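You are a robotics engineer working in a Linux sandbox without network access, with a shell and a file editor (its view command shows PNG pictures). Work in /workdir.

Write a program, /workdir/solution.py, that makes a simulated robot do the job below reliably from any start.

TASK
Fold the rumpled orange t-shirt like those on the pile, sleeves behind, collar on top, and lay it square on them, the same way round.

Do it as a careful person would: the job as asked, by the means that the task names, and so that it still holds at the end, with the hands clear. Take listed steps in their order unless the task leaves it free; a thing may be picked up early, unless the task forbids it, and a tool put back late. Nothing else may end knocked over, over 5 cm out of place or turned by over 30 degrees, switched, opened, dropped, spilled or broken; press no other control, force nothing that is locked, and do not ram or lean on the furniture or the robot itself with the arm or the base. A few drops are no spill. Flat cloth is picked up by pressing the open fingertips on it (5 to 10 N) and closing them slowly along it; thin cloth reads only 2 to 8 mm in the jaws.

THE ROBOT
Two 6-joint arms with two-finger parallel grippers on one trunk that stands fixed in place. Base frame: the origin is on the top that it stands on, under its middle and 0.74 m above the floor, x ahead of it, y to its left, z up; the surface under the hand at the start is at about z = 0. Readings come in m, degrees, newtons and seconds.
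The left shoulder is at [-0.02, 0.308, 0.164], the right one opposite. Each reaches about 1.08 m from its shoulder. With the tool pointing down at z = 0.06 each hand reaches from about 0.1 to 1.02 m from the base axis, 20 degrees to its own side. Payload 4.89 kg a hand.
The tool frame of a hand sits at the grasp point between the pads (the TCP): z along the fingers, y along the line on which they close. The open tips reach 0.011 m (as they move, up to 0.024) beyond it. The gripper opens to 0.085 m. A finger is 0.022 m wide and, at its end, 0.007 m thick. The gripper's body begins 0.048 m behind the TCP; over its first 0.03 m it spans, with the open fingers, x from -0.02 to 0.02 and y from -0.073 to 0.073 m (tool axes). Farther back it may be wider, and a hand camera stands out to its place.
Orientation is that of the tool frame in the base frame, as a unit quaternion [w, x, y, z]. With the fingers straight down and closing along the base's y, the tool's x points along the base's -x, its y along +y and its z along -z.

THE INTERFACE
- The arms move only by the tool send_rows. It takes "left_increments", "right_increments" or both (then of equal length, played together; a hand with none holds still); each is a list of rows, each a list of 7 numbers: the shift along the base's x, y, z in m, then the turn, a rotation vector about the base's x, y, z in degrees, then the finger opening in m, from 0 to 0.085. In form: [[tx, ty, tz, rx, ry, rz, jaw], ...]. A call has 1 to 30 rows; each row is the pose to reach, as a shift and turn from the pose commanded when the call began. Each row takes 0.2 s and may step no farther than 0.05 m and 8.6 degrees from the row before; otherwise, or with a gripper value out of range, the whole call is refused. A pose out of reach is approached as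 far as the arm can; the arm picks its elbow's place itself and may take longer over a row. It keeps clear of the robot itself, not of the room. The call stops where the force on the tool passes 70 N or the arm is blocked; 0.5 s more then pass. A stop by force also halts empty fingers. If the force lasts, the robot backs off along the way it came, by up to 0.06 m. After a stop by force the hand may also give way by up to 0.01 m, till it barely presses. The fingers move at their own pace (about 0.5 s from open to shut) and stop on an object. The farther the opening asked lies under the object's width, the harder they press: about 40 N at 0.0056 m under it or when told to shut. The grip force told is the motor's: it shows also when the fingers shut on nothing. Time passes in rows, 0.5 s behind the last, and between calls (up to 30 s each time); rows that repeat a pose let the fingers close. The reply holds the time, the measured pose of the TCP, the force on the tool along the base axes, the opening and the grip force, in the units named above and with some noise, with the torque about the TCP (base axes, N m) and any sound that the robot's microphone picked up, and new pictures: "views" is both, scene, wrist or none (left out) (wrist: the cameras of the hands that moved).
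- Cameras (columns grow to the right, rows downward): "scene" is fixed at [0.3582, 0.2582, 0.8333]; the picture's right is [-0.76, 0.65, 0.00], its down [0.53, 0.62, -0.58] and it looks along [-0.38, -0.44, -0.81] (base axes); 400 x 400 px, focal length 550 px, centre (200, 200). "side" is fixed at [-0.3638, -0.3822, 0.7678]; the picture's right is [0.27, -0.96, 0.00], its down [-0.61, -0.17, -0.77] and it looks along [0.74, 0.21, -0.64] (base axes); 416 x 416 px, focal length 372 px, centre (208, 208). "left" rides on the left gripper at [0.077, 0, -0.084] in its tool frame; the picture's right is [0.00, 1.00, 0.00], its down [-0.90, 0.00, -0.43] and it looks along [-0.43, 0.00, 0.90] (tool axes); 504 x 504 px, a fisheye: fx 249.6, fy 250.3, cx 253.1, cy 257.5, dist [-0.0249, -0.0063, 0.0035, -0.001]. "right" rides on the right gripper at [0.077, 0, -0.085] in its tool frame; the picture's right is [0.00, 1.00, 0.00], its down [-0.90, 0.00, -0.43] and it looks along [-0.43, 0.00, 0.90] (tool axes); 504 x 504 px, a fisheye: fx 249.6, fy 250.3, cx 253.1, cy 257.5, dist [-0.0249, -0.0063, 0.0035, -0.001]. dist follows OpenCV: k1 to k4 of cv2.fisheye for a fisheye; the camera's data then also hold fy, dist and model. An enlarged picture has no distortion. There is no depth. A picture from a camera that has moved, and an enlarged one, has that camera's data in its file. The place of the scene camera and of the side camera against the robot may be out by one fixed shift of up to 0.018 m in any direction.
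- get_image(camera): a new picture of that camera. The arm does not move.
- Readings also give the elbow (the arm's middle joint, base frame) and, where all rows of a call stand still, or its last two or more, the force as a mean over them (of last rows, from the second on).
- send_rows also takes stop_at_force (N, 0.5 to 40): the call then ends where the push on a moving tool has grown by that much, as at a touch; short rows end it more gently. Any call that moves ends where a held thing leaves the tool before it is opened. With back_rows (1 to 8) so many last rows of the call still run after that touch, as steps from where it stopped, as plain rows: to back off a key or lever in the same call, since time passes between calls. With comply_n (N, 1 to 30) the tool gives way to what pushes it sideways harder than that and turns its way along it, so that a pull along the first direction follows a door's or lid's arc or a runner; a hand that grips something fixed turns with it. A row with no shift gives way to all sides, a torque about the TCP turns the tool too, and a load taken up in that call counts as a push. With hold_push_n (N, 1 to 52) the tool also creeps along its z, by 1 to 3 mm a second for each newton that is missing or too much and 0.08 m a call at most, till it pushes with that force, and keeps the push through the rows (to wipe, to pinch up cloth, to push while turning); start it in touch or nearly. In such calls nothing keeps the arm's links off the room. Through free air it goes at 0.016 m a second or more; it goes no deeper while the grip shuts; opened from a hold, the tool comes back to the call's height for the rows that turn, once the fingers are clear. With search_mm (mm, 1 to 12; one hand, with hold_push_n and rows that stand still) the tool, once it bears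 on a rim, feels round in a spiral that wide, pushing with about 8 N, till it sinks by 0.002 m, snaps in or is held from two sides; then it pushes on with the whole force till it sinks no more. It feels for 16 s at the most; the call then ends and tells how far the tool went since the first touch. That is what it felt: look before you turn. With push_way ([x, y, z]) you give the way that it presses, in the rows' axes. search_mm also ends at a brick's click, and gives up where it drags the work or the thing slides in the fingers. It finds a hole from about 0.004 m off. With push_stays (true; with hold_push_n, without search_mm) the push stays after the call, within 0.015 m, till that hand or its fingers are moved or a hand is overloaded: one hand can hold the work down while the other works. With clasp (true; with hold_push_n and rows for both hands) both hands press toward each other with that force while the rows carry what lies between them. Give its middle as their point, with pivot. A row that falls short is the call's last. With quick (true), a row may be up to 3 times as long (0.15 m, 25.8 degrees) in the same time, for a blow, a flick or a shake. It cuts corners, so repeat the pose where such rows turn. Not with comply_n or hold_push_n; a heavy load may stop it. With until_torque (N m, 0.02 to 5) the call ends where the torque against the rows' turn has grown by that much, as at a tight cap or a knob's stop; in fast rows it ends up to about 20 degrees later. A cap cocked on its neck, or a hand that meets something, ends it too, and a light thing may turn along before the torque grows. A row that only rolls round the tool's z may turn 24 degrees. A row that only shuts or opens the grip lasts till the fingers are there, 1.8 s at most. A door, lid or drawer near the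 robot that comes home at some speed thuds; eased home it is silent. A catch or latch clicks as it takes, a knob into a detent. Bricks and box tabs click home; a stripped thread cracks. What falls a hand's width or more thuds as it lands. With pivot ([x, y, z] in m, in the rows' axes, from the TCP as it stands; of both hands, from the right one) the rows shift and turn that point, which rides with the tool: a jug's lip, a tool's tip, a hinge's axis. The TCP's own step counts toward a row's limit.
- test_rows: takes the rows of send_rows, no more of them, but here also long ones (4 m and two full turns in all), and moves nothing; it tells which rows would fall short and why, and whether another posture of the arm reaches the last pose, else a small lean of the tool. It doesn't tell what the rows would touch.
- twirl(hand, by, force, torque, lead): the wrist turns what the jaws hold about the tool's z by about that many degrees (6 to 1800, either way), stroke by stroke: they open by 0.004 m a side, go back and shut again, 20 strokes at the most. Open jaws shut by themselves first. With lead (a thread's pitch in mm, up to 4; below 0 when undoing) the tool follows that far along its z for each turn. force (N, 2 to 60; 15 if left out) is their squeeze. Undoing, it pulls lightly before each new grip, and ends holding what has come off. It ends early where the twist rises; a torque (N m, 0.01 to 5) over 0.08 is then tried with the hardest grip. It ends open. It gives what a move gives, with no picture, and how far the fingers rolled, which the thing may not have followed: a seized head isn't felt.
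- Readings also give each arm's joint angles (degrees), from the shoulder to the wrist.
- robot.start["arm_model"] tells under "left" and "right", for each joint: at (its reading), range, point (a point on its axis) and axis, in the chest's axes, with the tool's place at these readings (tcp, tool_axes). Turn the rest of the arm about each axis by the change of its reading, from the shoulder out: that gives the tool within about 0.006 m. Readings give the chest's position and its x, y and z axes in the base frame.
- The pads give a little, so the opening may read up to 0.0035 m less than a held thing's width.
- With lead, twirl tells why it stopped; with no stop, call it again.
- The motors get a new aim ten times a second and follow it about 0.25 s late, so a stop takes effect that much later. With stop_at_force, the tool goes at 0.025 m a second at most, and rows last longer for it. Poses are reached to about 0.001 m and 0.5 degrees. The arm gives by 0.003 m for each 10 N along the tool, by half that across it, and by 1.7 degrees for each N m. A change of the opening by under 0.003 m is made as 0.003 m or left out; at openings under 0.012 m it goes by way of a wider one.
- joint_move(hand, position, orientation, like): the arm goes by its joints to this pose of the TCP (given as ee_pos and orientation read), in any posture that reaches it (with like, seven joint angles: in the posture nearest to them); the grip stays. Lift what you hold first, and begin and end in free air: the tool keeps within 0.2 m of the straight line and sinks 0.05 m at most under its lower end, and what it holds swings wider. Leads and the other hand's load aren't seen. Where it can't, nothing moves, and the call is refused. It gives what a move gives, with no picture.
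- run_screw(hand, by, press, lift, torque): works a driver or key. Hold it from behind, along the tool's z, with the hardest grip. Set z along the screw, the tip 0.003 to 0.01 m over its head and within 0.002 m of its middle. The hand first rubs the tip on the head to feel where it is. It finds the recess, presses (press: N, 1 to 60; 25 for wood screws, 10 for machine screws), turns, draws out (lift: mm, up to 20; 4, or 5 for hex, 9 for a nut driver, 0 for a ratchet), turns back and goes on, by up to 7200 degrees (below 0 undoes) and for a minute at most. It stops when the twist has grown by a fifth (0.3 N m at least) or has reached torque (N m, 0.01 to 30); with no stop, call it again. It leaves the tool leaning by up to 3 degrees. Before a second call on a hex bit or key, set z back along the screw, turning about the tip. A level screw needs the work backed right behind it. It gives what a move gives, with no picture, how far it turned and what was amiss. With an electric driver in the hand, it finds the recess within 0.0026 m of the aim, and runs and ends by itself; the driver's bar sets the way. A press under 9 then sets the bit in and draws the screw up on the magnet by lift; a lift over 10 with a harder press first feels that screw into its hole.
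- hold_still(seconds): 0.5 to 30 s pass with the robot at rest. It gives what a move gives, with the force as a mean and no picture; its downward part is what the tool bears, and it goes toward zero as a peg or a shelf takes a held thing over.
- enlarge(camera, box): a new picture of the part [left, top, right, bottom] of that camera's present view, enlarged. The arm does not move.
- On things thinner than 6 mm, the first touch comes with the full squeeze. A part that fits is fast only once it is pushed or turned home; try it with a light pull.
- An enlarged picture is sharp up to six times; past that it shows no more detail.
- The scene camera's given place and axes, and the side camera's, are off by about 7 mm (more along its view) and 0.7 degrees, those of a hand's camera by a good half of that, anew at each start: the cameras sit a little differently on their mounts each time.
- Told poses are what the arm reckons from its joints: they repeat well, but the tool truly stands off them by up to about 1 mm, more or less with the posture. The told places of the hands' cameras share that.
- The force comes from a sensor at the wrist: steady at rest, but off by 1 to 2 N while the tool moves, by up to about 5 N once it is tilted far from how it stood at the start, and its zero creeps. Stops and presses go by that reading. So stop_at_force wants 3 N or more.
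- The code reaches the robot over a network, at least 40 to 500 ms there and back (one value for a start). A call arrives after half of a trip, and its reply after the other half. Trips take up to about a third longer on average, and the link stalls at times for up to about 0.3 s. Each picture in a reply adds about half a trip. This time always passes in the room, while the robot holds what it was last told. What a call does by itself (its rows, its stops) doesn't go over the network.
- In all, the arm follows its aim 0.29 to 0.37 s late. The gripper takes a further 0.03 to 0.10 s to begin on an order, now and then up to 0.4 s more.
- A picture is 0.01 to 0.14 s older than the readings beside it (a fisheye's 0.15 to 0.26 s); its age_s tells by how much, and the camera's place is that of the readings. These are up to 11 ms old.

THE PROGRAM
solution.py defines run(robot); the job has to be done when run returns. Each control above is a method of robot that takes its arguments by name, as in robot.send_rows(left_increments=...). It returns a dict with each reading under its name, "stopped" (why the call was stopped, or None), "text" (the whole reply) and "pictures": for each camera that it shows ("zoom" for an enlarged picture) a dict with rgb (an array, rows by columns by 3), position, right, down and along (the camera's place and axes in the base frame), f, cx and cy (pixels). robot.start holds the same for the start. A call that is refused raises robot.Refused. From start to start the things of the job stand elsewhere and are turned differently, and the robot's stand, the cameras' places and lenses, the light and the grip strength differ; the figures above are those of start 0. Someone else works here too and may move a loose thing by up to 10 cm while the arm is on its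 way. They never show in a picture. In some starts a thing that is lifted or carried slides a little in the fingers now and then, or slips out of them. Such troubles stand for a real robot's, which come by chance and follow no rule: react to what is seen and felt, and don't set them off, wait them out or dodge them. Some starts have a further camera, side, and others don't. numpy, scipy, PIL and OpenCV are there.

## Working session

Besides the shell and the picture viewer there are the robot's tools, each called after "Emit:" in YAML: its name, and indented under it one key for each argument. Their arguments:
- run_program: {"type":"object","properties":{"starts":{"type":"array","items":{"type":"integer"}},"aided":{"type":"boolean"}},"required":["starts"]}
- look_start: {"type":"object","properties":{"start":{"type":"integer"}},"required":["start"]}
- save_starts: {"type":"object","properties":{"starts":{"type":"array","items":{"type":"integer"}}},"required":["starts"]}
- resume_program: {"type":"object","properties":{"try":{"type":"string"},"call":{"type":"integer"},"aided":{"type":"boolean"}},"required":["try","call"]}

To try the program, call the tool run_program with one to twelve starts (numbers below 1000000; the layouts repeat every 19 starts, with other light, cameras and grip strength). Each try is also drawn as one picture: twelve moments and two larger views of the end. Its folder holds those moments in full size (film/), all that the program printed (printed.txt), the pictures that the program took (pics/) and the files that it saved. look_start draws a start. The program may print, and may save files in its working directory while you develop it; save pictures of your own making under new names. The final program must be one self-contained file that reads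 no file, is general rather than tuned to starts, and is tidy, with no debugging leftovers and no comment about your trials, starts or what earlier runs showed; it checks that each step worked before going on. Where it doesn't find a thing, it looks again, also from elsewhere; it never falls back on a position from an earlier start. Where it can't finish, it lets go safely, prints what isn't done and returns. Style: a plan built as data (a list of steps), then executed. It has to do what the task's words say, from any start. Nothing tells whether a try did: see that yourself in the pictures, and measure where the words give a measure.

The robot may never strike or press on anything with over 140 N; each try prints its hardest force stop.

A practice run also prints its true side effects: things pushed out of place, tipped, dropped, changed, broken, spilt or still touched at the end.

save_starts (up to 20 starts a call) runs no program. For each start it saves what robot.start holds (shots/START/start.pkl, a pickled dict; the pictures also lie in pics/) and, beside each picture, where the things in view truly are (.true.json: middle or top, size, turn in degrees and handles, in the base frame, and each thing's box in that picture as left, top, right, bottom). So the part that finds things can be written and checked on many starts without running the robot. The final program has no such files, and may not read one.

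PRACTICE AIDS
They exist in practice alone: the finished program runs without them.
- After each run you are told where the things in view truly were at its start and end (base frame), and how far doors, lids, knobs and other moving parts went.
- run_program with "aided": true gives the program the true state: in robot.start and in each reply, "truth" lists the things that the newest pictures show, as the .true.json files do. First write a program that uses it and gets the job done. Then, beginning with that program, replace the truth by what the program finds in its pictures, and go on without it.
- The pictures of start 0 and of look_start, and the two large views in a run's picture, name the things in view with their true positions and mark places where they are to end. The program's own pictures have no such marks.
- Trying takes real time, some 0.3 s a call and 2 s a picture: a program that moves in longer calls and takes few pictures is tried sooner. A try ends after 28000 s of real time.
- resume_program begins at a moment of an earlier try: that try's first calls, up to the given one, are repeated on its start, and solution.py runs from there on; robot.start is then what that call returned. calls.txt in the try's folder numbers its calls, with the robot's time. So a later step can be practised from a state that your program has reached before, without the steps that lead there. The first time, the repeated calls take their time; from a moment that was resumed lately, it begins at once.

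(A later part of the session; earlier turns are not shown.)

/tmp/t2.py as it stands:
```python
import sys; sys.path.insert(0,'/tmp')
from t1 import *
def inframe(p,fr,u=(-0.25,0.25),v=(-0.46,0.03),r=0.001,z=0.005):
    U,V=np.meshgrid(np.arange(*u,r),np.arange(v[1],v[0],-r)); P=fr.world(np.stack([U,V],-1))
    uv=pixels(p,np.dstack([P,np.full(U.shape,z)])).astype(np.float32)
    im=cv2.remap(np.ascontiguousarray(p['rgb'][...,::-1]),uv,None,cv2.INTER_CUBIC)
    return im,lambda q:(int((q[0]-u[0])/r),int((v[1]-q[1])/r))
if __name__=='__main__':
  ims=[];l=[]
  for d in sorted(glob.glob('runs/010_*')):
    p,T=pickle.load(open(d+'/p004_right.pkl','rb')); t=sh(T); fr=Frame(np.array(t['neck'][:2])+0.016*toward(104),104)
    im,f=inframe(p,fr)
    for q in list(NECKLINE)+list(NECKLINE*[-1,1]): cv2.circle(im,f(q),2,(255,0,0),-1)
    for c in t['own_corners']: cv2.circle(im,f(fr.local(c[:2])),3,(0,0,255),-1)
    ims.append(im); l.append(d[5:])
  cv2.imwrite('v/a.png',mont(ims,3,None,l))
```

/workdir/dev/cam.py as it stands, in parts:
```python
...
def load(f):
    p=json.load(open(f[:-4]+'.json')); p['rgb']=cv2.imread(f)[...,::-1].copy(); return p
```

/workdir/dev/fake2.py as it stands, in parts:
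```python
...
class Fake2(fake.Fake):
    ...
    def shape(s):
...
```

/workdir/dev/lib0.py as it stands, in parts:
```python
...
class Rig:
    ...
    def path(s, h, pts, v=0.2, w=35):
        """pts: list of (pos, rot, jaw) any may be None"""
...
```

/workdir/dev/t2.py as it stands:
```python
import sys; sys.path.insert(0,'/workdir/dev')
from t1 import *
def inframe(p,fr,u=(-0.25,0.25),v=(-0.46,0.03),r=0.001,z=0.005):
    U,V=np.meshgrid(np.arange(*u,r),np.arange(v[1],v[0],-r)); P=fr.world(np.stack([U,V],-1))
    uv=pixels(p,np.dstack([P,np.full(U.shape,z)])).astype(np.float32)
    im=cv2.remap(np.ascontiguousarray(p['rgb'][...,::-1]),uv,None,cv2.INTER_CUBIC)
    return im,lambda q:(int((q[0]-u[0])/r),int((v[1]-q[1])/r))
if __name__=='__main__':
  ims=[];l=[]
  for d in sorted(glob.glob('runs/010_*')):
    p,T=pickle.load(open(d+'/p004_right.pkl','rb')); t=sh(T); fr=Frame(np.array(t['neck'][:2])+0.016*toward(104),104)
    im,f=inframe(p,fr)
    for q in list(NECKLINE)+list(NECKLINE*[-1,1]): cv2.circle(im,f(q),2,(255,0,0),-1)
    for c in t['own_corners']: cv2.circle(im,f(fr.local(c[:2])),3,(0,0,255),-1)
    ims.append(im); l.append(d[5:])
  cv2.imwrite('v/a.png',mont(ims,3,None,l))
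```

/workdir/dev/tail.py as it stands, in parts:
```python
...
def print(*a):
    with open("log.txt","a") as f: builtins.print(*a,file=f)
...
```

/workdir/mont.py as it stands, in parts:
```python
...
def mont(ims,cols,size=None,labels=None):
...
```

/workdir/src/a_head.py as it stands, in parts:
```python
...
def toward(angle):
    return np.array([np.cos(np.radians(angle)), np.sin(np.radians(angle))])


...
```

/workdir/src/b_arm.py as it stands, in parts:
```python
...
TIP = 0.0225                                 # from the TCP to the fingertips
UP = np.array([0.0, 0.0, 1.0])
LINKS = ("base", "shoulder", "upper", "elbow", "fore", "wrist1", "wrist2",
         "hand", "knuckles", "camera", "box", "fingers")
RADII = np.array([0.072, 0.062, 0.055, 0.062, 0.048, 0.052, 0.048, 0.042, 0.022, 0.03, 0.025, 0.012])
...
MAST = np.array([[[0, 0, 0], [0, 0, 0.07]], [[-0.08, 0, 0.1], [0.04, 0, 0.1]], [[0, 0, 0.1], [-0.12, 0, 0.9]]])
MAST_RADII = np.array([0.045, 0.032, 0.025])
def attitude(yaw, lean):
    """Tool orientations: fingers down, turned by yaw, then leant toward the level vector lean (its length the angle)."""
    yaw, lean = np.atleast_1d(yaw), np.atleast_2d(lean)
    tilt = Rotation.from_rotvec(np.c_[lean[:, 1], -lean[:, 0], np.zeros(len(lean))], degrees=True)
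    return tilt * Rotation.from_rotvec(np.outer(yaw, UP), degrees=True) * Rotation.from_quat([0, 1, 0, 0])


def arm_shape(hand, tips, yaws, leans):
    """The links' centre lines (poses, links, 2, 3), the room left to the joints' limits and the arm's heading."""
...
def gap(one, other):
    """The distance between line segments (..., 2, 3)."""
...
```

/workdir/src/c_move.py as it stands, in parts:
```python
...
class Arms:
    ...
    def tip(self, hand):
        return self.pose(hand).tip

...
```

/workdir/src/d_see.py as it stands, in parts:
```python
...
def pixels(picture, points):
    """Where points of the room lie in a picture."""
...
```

View /workdir/v/a.png

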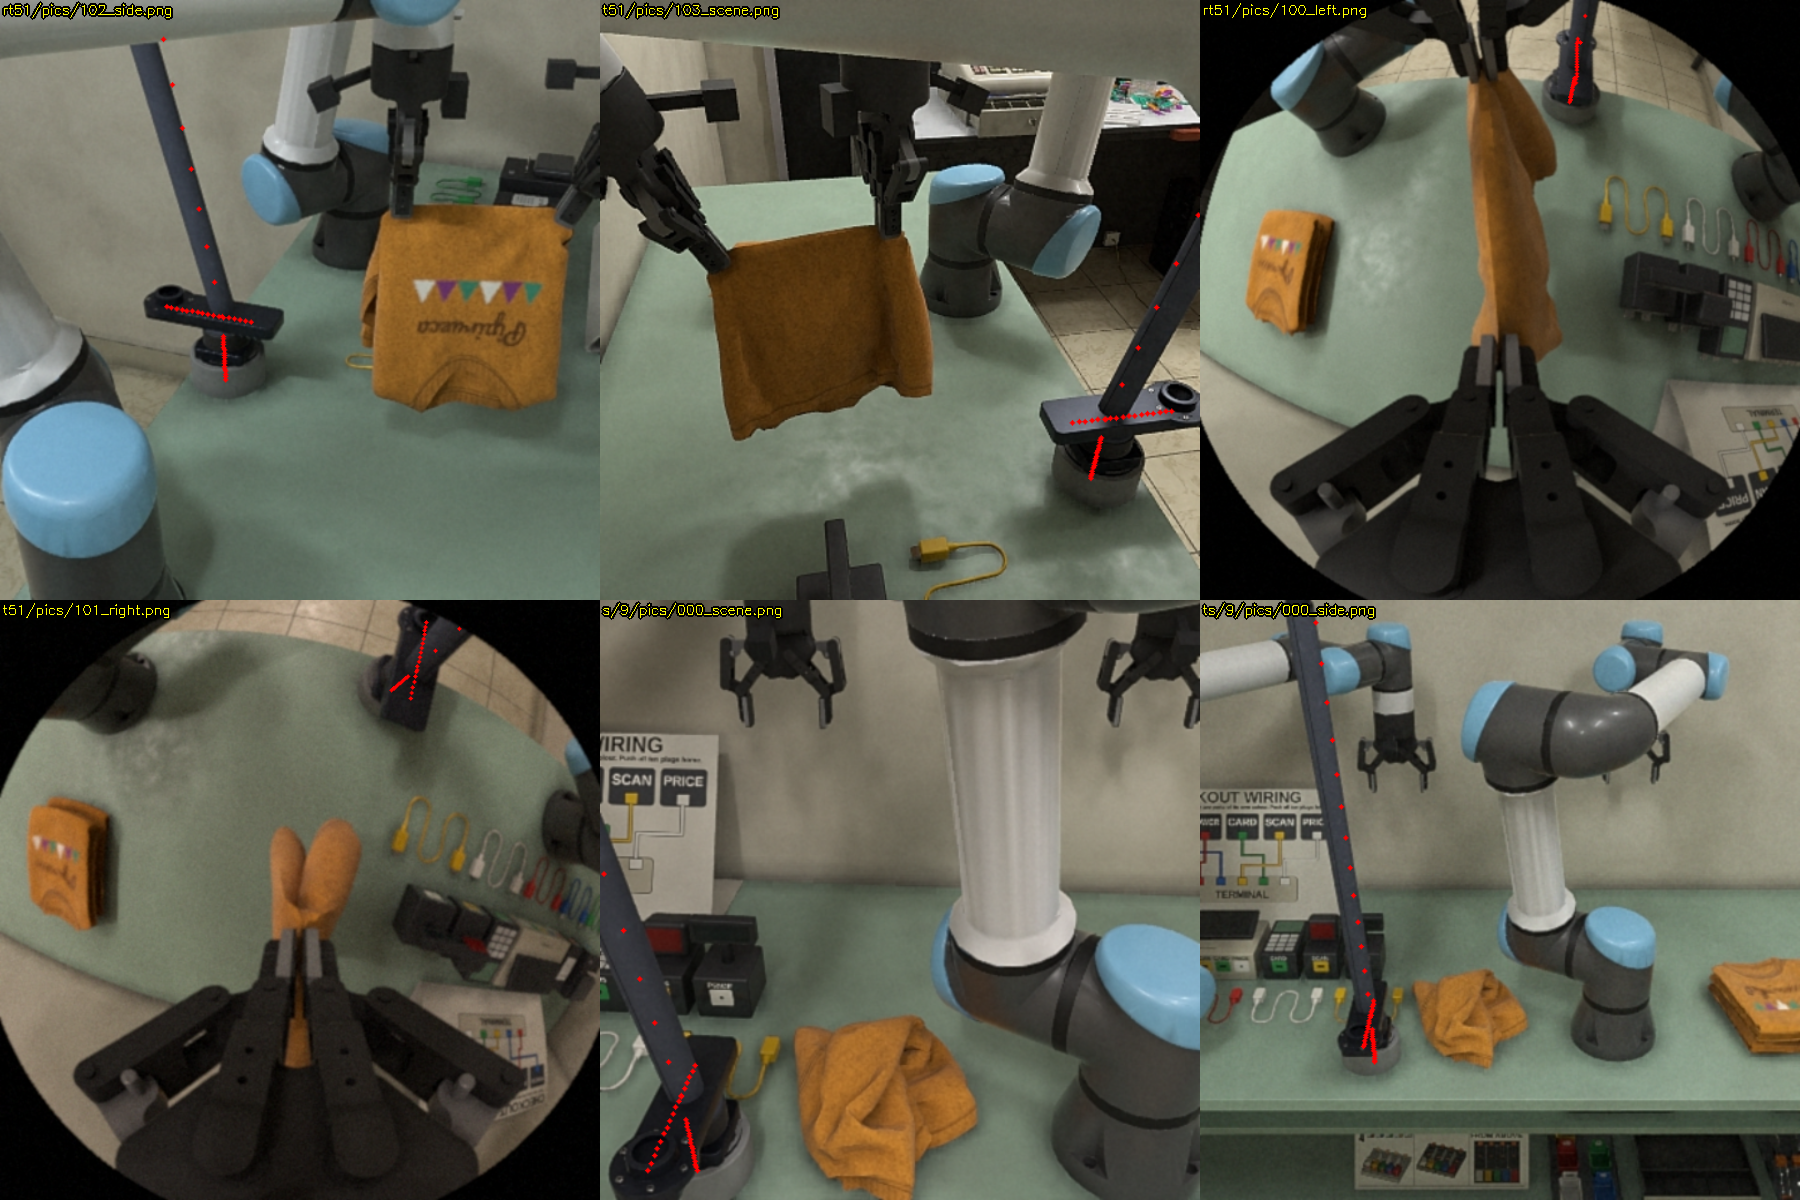

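View /workdir/runs/013_start47/film.png

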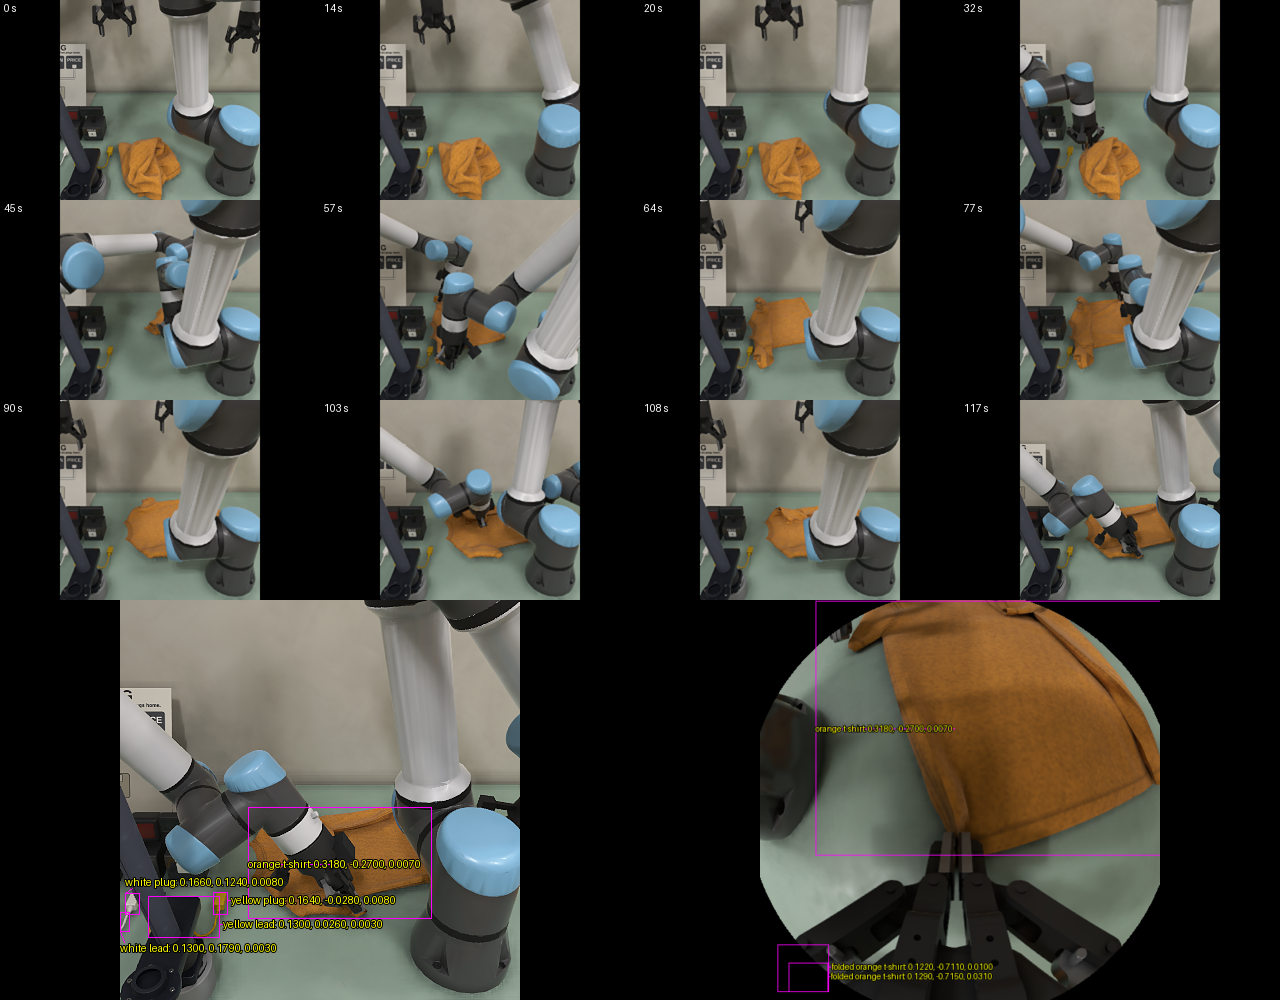

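```bash
cd /workdir && grep -n -B7 -A1 'hardest press' runs/013_start47/log.txt | cut -c1-420 | head -24; grep -v '^#' runs/013_start47/log.txt | head -8 | cut -c1-200; cat runs/013_start47/printed.txt | tail -5; cat dev/kin.py
```

```text
47-#43 t=108.1 real=4 cpu=0.1 n=12 L [0.344, 0.12, 0.322] F[-0.4, 0.1, -0.2] w0.0851 g0.1 R [0.381, -0.26, 0.372] F[-0.2, -0.2, 0.1] w0.0851 g0.1 
48-#44 pic 10 right
49-   reaches [0.087, 0.093, 0.096, 0.098, 0.099, 0.098, 0.098, 0.097, 0.095, 0.101, 0.111, 0.114] length 0.433
50-far True
51-MARK far call 44
52-#45 t=113.5 real=9 cpu=0.4 n=18 L [0.135, -0.256, 0.031] F[-0.4, -0.6, -0.9] w0.0304 g0.0 R [0.25, -0.511, 0.028] F[-0.4, -0.8, 0.6] w0.0304 g0.1 
53-   ! the left forearm leant on something, up to 40 N
54:   ! hardest press of base, trunk or arm so far: 39 N
55-#46 t=115.7 real=15 cpu=0.0 n=3 L [0.13, -0.258, 0.043] F[0.0, 0.1, -1.6] w0.0304 g0.1 R [0.25, -0.511, 0.028] F[-1.0, -1.1, 1.2] w0.0304 g0.0 stopped in row 3 (left hand): the arm was blocked (forearm on somethin
56-   ! the left forearm leant on something, up to 79 N
57:   ! hardest press of base, trunk or arm so far: 77 N
58-   ! stops so far: 1
59-   ! stopped in row 3 (left hand): the arm was blocked (forearm on something outside); the commanded pose is now the measured one
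60-#47 t=117.1 real=12 cpu=0.0 n=1 L [0.129, -0.258, 0.043] F[0.0, -0.3, -1.5] w0.0 g16.6 R [0.25, -0.511, 0.028] F[-1.0, -0.9, 2.2] w0.0024 g20.8 
61:   ! hardest press of base, trunk or arm so far: 77 N
62-   ! stops so far: 1
Room(wall=0.6040000000000006, boxes={'clutter': (array([0.274, 0.308]), 0, array([0.06, 0.3 , 0.08])), 'tall clutter': (array([0.534, 0.416]), 0, array([0.07, 0.3 , 0.24])), 'pile': (array([ 0.115549 
hem True
flat True Slab(origin=array([ 0.27944683, -0.0581576 ]), turn=np.float64(105.82655572326581), size=array([0.322     , 0.43530505])) [-0.15911941  0.16006083]
MARK flat call 36
   reaches [0.087, 0.093, 0.096, 0.098, 0.099, 0.098, 0.098, 0.097, 0.095, 0.101, 0.111, 0.114] length 0.433
far True
MARK far call 44
   ! the left forearm leant on something, up to 40 N
import numpy as np, pickle
from scipy.spatial.transform import Rotation as Rot
BASE=np.array([0.06,-0.42,0.164]); UP=np.array([0,0,1.0])
def arm(hand,pos,R):
    """pos (n,3), R (n,3,3) -> dict of joint points, angles"""
    m=np.array([1,-1,1]) if hand=='left' else np.ones(3)
    pos=pos*m; x=R[...,0]*m; z=R[...,2]*m; y=R[...,1]*m
    W=pos-0.242*z; d=W-BASE; r=np.hypot(d[:,0],d[:,1])
    h=np.arctan2(d[:,1],d[:,0])-np.arcsin(np.clip(0.134/r,-1,1))
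    e=np.stack([np.cos(h),np.sin(h),0*h],1); n=np.cross(UP,e)
    a5=np.cross(z,n); s5=np.linalg.norm(a5,axis=1); a5/=s5[:,None]
    P5=W-0.1*a5; P4=P5-0.127*n
    u=((P4-BASE)*e).sum(1); v=P4[:,2]-BASE[2]; L=np.hypot(u,v)
    c=(L**2-0.425**2-0.392**2)/(2*0.425*0.392); el=np.arccos(np.clip(c,-1,1))
    sh=np.arctan2(u,v)-np.arctan2(0.392*np.sin(el),0.425+0.392*np.cos(el))
    E=BASE+0.425*(np.sin(sh)[:,None]*e+np.cos(sh)[:,None]*UP)
    j6=np.arctan2((x*np.cross(z,a5)).sum(1)*-1,-(x*a5).sum(1))
    j4=np.degrees(sh+el+np.arctan2(a5[:,2],(a5*e).sum(1)))
    pts=dict(S0=BASE+0*e,S=BASE+0.138*n,S2=BASE+0.16*n,E=E+0.138*n,E2=E+0.16*n,F=E+0.007*n,F2=E-0.01*n,P4=P4,P42=P4-0.02*n,P5=P5,P52=P5-0.02*a5,W=W,W2=W-0.02*z,
             G=pos-0.075*z,T=pos+0.012*z,K1=pos-0.06*z+0.05*y,K2=pos-0.06*z-0.05*y,C=pos-0.09*z+0.085*x,C0=pos-0.11*z+0.03*x,B=pos-0.1*z-0.045*x)
    return {k:v*m for k,v in pts.items()},dict(h=np.degrees(h),sh=np.degrees(sh),el=np.degrees(el),L=L,r=r,j6=np.degrees(j6),s5=s5,j4=j4)
CAPS=dict(shoulder=('S0','S2'),upper=('S','E'),elbow=('E2','F2'),fore=('F','P4'),w1=('P42','P5'),w2=('P52','W'),hand=('W2','G'),fing=('G','T'),knuck=('K1','K2'),cam=('C0','C'),box=('B','B'))
def segdist(a,b,c,d):
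    u=b-a;v=d-c;w=a-c
    A=(u*u).sum(-1)+1e-12;B=(u*v).sum(-1);C=(v*v).sum(-1)+1e-12;D=(u*w).sum(-1);E=(v*w).sum(-1)
    s=np.clip((B*E-C*D)/(A*C-B*B+1e-14),0,1); t=np.clip((B*s+E)/C,0,1); s=np.clip((B*t-D)/A,0,1)
    return np.linalg.norm(w+s[...,None]*u-t[...,None]*v,axis=-1)
```

```bash
cd /workdir && ls runs/013_start47/film runs/013_start47/pics | head -40; cat > /tmp/a.py <<'EOF'
import sys; sys.path.insert(0,'/workdir/dev')
from t2 import *
d='runs/013_start47'; p=json.load(open(d+'/pics/000_scene.json'))
f=sorted(glob.glob(d+'/film/*scene*'))[-1] if glob.glob(d+'/film/*scene*') else sorted(glob.glob(d+'/film/*'))[11]; print(f)
ims=[]
for a in (24,32):
  for yaw in (-76,):
    im=cv2.imread(f); k=800/im.shape[0]; im=cv2.resize(im,None,fx=k,fy=k); k=800/(2*p['cy'])
    lean=a*toward(yaw); R=attitude(yaw,lean); tip=np.array([0.129,-0.258,0.043])+TIP*R.apply(UP)[0]
    L=arm_shape('left',tip[None],[yaw],[lean])[0][0]
    for n,(s,r) in zip(LINKS,zip(L,RADII)):
        for P in s:
            q=pixels(p,P)*k; cv2.circle(im,tuple(int(v) for v in q),int(r*p['f']*k/np.linalg.norm(P-p['position'])),(0,0,255),1)
    print(a,L[4:7].round(3).tolist(),(gap(L[4:,None],MAST)-RADII[4:,None]-MAST_RADII).min(0))
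    ims.append(im)
cv2.imwrite('v/a.png',np.hstack(ims))
EOF
python3 /tmp/a.py
```

```text
runs/013_start47/film:
00_0s.png
01_14s.png
02_20s.png
03_32s.png
04_45s.png
05_57s.png
06_64s.png
07_77s.png
08_90s.png
09_103s.png
10_108s.png
11_117s.png

runs/013_start47/pics:
000_left.json
000_left.png
000_right.json
000_right.png
000_scene.json
000_scene.png
000_side.json
000_side.png
002_left.json
002_left.png
004_right.json
004_right.png
007_right.json
007_right.png
009_right.json
009_right.png
012_right.json
012_right.png
015_left.json
015_left.png
024_right.json
024_right.png
038_right.json
038_right.png
050_right.json
runs/013_start47/film/11_117s.png
24 [[[0.122, 0.203, 0.524], [0.198, -0.037, 0.223]], [[0.217, -0.031, 0.223], [0.077, -0.075, 0.223]], [[0.072, -0.058, 0.215], [0.105, -0.162, 0.264]]] [0.079 0.053 0.033]
32 [[[0.125, 0.196, 0.519], [0.193, -0.014, 0.195]], [[0.212, -0.008, 0.195], [0.072, -0.053, 0.195]], [[0.067, -0.037, 0.185], [0.098, -0.134, 0.248]]] [0.045 0.016 0.014]
```

View /workdir/v/a.png

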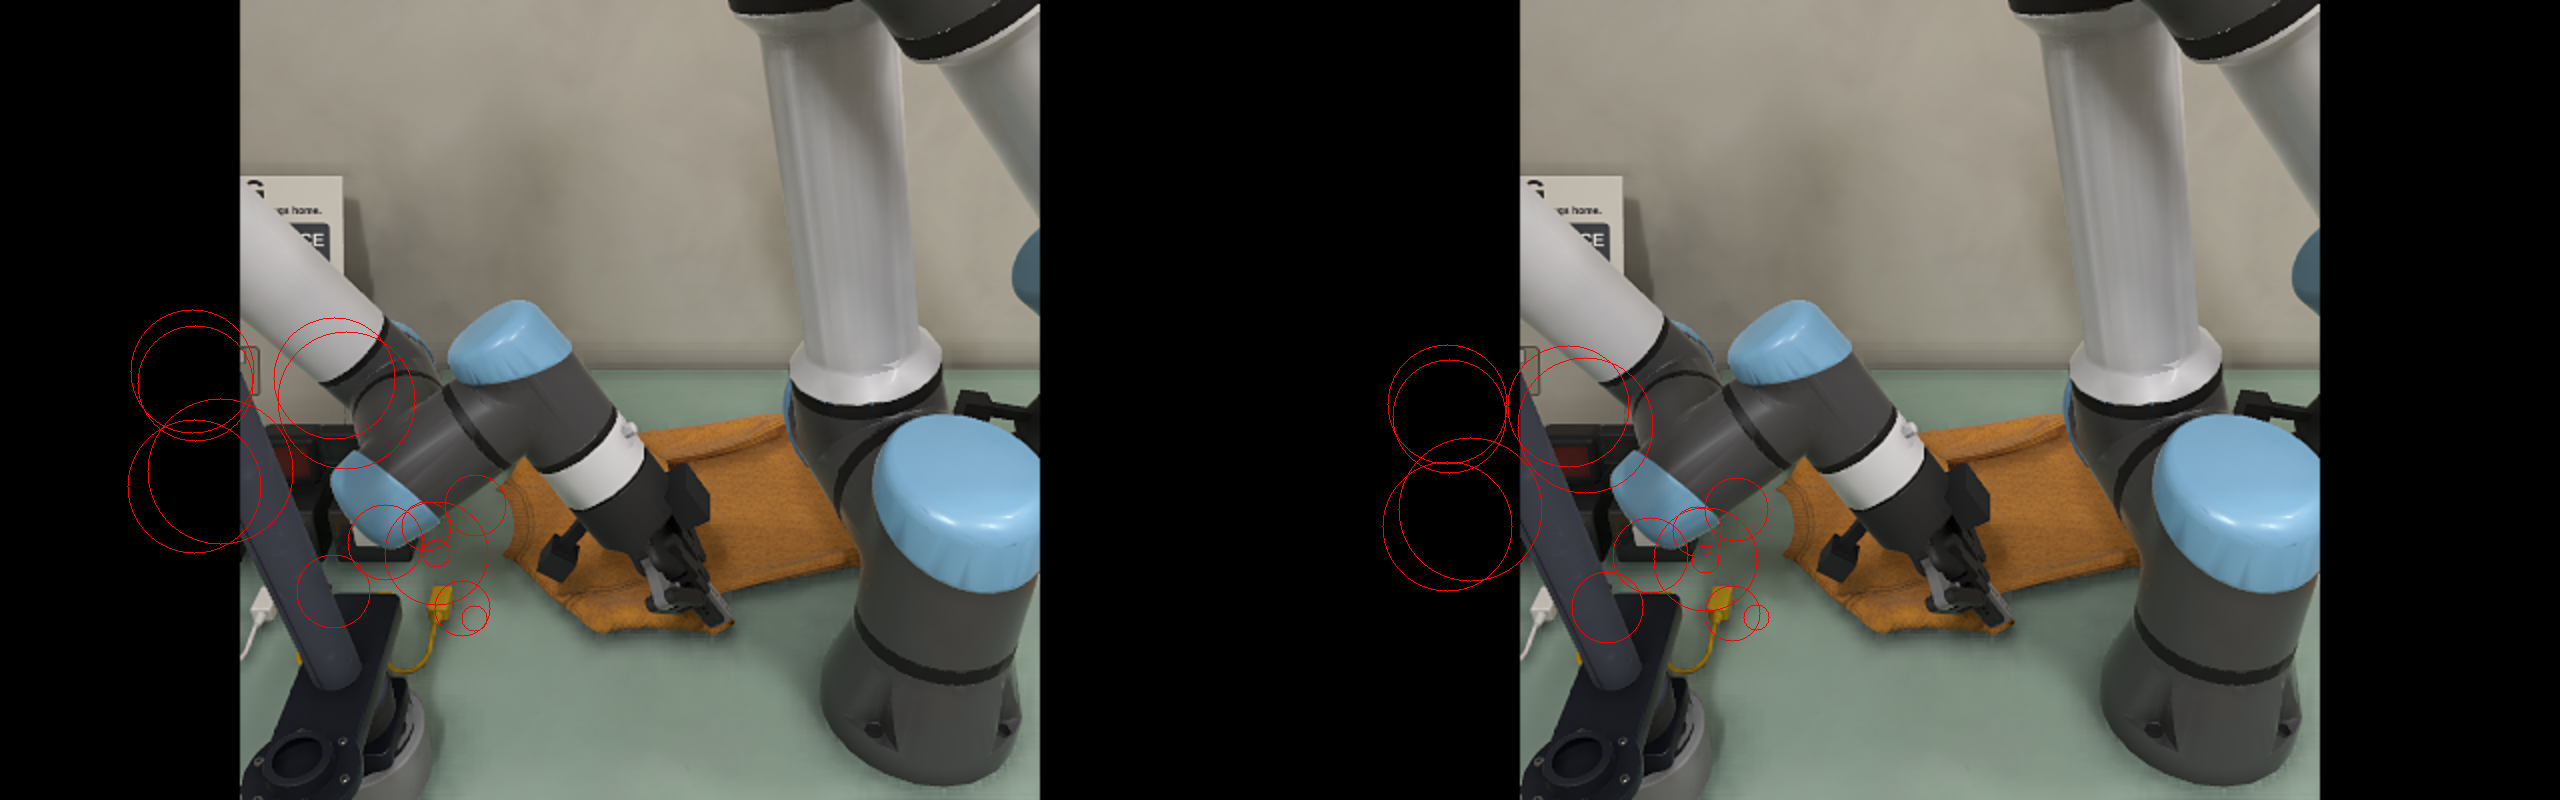

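```bash
cd /workdir && python3 - <<'EOF'
import json,glob
T={}
for f in glob.glob('shots/9/pics/*.true.json'):
    for t in json.load(open(f))['things']: T[t['name']+str(t.get('centre'))]=t
for t in T.values(): print({k:v for k,v in t.items() if k not in('box',)})
EOF
python3 - <<'EOF'
import sys; sys.path.insert(0,'/workdir/dev')
from t2 import *
ims=[];l=[]
for f in ['shots/9/pics/000_side.png','shots/9/pics/000_scene.png','runs/016_start51/pics/104_side.png']:
    im=cv2.imread('/workdir/'+f); p=json.load(open('/workdir/'+f[:-4]+'.json')); print(p['position']); k=3; im=cv2.resize(im,None,fx=k,fy=k,interpolation=cv2.INTER_CUBIC)
    W,e=(0.6,0.014) if '/9/' in f else (0.65,0.11)
    for x in (W-0.39,W-0.29):
        for z in np.arange(0,0.2,0.02):
            q=pixels(p,np.array([x,e,z]))*k; cv2.circle(im,tuple(int(v) for v in q),2,(0,0,255),-1)
    c=(pixels(p,np.array([W-0.34,e+0.03,0.06]))*k).astype(int); x0=max(0,c[0]-280); y0=max(0,c[1]-280); ims.append(im[y0:y0+560,x0:x0+560]); l.append(f[-20:])
cv2.imwrite('/workdir/v/a.png',mont(ims,3,None,l))
EOF
```

```text
{'name': 'orange t-shirt', 'centre': [0.103, -0.155, 0.026], 'corners': [[0.072, -0.268, 0.005], [0.184, -0.214, 0.031], [0.19, -0.052, 0.008], [-0.008, -0.126, 0.008]], 'top_z': 0.073, 'own_corners': [[0.109, -0.137, 0.001], [0.053, -0.174, 0.001], [0.017, -0.197, 0.005], [0.173, -0.086, 0.001]], 'lies_open': 0.24, 'neck': [-0.012, -0.16, 0.001]}
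{'name': 'yellow plug', 'centre': [0.164, -0.028, 0.008], 'size': [0.018, 0.016, 0.05], 'yaw': -90.0, 'tilt': 90, 'foot_top_z': [0.0, 0.016]}
{'name': 'yellow plug', 'centre': [0.164, 0.08, 0.008], 'size': [0.018, 0.016, 0.05], 'yaw': -90.0, 'tilt': 90, 'foot_top_z': [0.0, 0.016]}
{'name': 'white plug', 'centre': [0.166, 0.124, 0.008], 'size': [0.018, 0.016, 0.055], 'yaw': -90.0, 'tilt': 90, 'foot_top_z': [0.0, 0.016]}
{'name': 'yellow lead', 'centre': [0.13, 0.026, 0.003], 'corners': [[0.098, -0.023, 0.004], [0.14, -0.028, 0.008], [0.14, 0.08, 0.008], [0.098, 0.075, 0.004]], 'top_z': 0.008}
[-1.097, -0.2201, 0.9418]
[-0.4423, -0.2303, 0.5762]
[0.3877, -0.8323, 0.6643]
```

View /workdir/v/a.png

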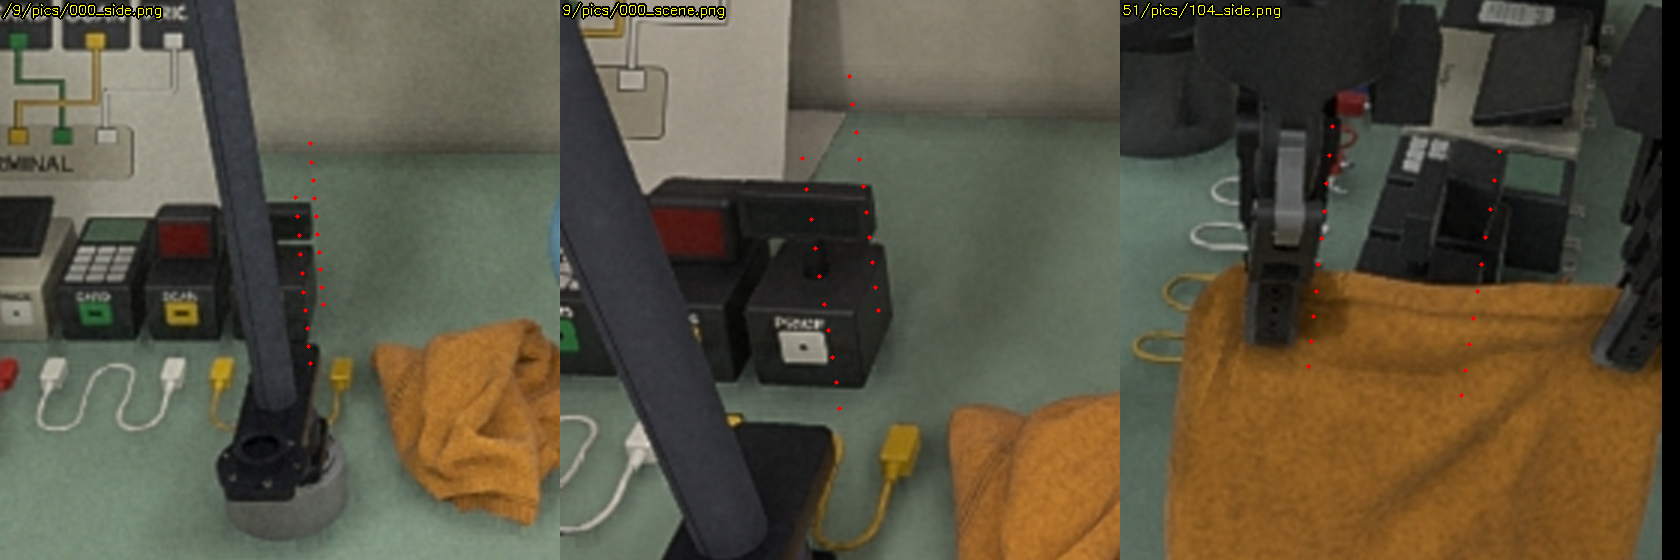

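```bash
cd /workdir && wc -l src/*.py dev/*.py && cat src/a_head.py src/b_arm.py
```

```text
    39 src/a_head.py
   101 src/b_arm.py
   269 src/c_move.py
   204 src/d_see.py
   280 src/e_job.py
    37 dev/cam.py
    13 dev/e1.py
    10 dev/e10.py
     5 dev/e11.py
    28 dev/e12.py
    31 dev/e13.py
    35 dev/e14.py
    12 dev/e2.py
    25 dev/e3.py
     8 dev/e4.py
    67 dev/e5.py
    55 dev/e6.py
   109 dev/e7.py
    87 dev/e8.py
    92 dev/e9.py
    24 dev/fake.py
    41 dev/fake2.py
    27 dev/kin.py
    96 dev/lib0.py
    20 dev/mkstate.py
    35 dev/t1.py
    16 dev/t2.py
    55 dev/tail.py
  1821 total
"""Fold the rumpled orange t-shirt like those on the pile and lay it square on top of them.

Lengths are in metres and angles in degrees, in the robot's base frame.
"""
from dataclasses import dataclass, field, replace
from itertools import combinations, product

import cv2
import numpy as np
from scipy import ndimage
from scipy.optimize import least_squares
from scipy.spatial.transform import Rotation

HANDS = ("left", "right")


class Setback(Exception):
    """A step did not turn out as it should."""


def unit(v):
    return np.asarray(v, float) / np.linalg.norm(v)


def heading(v):
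    return float(np.degrees(np.arctan2(v[1], v[0])))


def toward(angle):
    return np.array([np.cos(np.radians(angle)), np.sin(np.radians(angle))])


def nearest_turn(angle, reference, period=360):
    return (angle - reference + period / 2) % period - period / 2 + reference


def at(xy, z):
    return np.array([xy[0], xy[1], z], float)


# ---------------------------------------------------------------- the arms' shape

SHOULDER = np.array([0.06, -0.42, 0.164])    # of the right arm; the left one is its mirror image
UPPER_ARM, FOREARM = 0.425, 0.392
TIP = 0.0225                                 # from the TCP to the fingertips
UP = np.array([0.0, 0.0, 1.0])
LINKS = ("base", "shoulder", "upper", "elbow", "fore", "wrist1", "wrist2",
         "hand", "knuckles", "camera", "box", "fingers")
RADII = np.array([0.072, 0.062, 0.055, 0.062, 0.048, 0.052, 0.048, 0.042, 0.022, 0.03, 0.025, 0.012])
OWN_GAPS = (("base", "wrist1", 0.14), ("base", "fore", 0.145), ("base", "knuckles", 0.13),
            ("base", "fingers", 0.125), ("base", "camera", 0.128), ("upper", "knuckles", 0.115),
            ("upper", "camera", 0.10), ("upper", "hand", 0.135), ("upper", "box", 0.105),
            ("shoulder", "camera", 0.087), ("shoulder", "wrist2", 0.13), ("shoulder", "fore", 0.147),
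            ("shoulder", "knuckles", 0.097), ("shoulder", "fingers", 0.115))
MAST = np.array([[[0, 0, 0], [0, 0, 0.07]], [[-0.08, 0, 0.1], [0.04, 0, 0.1]], [[0, 0, 0.1], [-0.12, 0, 0.9]]])
MAST_RADII = np.array([0.045, 0.032, 0.025])


def attitude(yaw, lean):
    """Tool orientations: fingers down, turned by yaw, then leant toward the level vector lean (its length the angle)."""
    yaw, lean = np.atleast_1d(yaw), np.atleast_2d(lean)
    tilt = Rotation.from_rotvec(np.c_[lean[:, 1], -lean[:, 0], np.zeros(len(lean))], degrees=True)
    return tilt * Rotation.from_rotvec(np.outer(yaw, UP), degrees=True) * Rotation.from_quat([0, 1, 0, 0])


def arm_shape(hand, tips, yaws, leans):
    """The links' centre lines (poses, links, 2, 3), the room left to the joints' limits and the arm's heading."""
    mirror = np.array([1, -1 if hand == "left" else 1, 1])
    axes = attitude(yaws, leans).as_matrix()
    x, y, z = (axes[:, :, k] * mirror for k in range(3))
    tcp = tips * mirror - TIP * z
    wrist = tcp - 0.242 * z
    radius = np.linalg.norm((wrist - SHOULDER)[:, :2], axis=1)
    swing = np.arctan2(*(wrist - SHOULDER)[:, 1::-1].T) - np.arcsin(np.minimum(0.134 / radius, 1))
    ahead = np.c_[np.cos(swing), np.sin(swing), 0 * swing]
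    aside = np.cross(UP, ahead)
    bend = np.cross(z, aside)
    bend /= np.linalg.norm(bend, axis=1, keepdims=True)
    fifth = wrist - 0.1 * bend
    fourth = fifth - 0.127 * aside
    out, rise = ((fourth - SHOULDER) * ahead).sum(1), fourth[:, 2] - SHOULDER[2]
    reach = np.hypot(out, rise)
    knee = np.arccos(np.clip((reach ** 2 - UPPER_ARM ** 2 - FOREARM ** 2) / (2 * UPPER_ARM * FOREARM), -1, 1))
    lift = np.arctan2(out, rise) - np.arctan2(FOREARM * np.sin(knee), UPPER_ARM + FOREARM * np.cos(knee))
    root = SHOULDER + 0 * ahead
    elbow = root + UPPER_ARM * (np.sin(lift)[:, None] * ahead + np.cos(lift)[:, None] * UP)
    box = tcp - 0.1 * z - 0.045 * x
    lines = np.array([(root * [1, 1, 0], root), (root, root + 0.16 * aside),
                      (root + 0.138 * aside, elbow + 0.138 * aside), (elbow + 0.16 * aside, elbow - 0.01 * aside),
                      (elbow + 0.007 * aside, fourth), (fourth - 0.02 * aside, fifth), (fifth - 0.02 * bend, wrist),
                      (wrist - 0.02 * z, tcp - 0.075 * z), (tcp - 0.06 * z + 0.05 * y, tcp - 0.06 * z - 0.05 * y),
                      (tcp - 0.11 * z + 0.03 * x, tcp - 0.09 * z + 0.085 * x), (box, box),
                      (tcp - 0.075 * z, tcp + 0.012 * z)]).transpose(2, 0, 1, 3)
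    swing = np.degrees(swing) * mirror[1]
    roll = np.degrees(np.arctan2(-(x * np.cross(z, bend)).sum(1), -(x * bend).sum(1))) * mirror[1]
    roll = np.abs(nearest_turn(roll, swing - yaws))
    room = np.min([radius - 0.15, UPPER_ARM + FOREARM - 0.004 - reach, reach - 0.12, (172 - roll) / 400], axis=0)
    return lines * mirror, room, swing


def gap(one, other):
    """The distance between line segments (..., 2, 3)."""
    u, v = one[..., 1, :] - one[..., 0, :], other[..., 1, :] - other[..., 0, :]
    w = one[..., 0, :] - other[..., 0, :]
    uu, uv, vv, uw, vw = (np.einsum("...k,...k", a, b) for a, b in ((u, u), (u, v), (v, v), (u, w), (v, w)))
    s = np.clip((uv * vw - vv * uw) / (uu * vv - uv * uv + 1e-12), 0, 1)
    t = np.clip((uv * s + vw) / (vv + 1e-12), 0, 1)
    s = np.clip((uv * t - uw) / (uu + 1e-12), 0, 1)
    apart = w + s[..., None] * u - t[..., None] * v
    return np.sqrt(np.einsum("...k,...k", apart, apart))


@dataclass
class Room:
    """What the arms must keep off: the wall ahead, and boxes (middle, heading, half sizes) on the table."""
    wall: float = np.inf
    boxes: dict = field(default_factory=dict)

    def clearance(self, hand, tips, yaws, leans, other):
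        """How much room each pose leaves; other holds the other arm's lines at each pose."""
        lines, room, _ = arm_shape(hand, tips, yaws, leans)
        first, second = ([LINKS.index(pair[k]) for pair in OWN_GAPS] for k in range(2))
        margins = [room, (gap(lines[:, first], lines[:, second]) - [pair[2] for pair in OWN_GAPS]).min(1)]
        outer = LINKS.index("fore")
        margins.append((gap(lines[:, outer:, None], MAST) - RADII[outer:, None] - MAST_RADII).min((1, 2)) - 0.015)
        few = slice(None, None, 1 + len(lines) // 120)
        spare = gap(lines[few, :, None], other[few, None]).min(0) - RADII[:, None] - RADII
        mine, theirs = np.nonzero(spare < max(0.2, spare.min() + 0.01))
        margins.append((gap(lines[:, mine], other[:, theirs]) - RADII[mine] - RADII[theirs]).min(1) - 0.015)
        margins.append((self.wall - lines[..., 0].max(2) - RADII).min(1) - 0.012)
        margins.append((lines[:, outer:-1, :, 2].min(2) - RADII[outer:-1]).min(1) - 0.005)
        ends = lines[:, outer:-1]
        for middle, turn, half in self.boxes.values():
            shift = ends[..., :2] - middle
            beyond = np.stack([np.abs(shift @ toward(turn)), np.abs(shift @ toward(turn + 90)), ends[..., 2]], -1) - half
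            distance = np.linalg.norm(np.maximum(beyond, 0), axis=-1) + np.minimum(beyond.max(-1), 0)
            margins.append((distance.min(2) - RADII[outer:-1]).min(1) - 0.005)
        self.margins = margins  # DEV
        return np.min(margins, axis=0)
```

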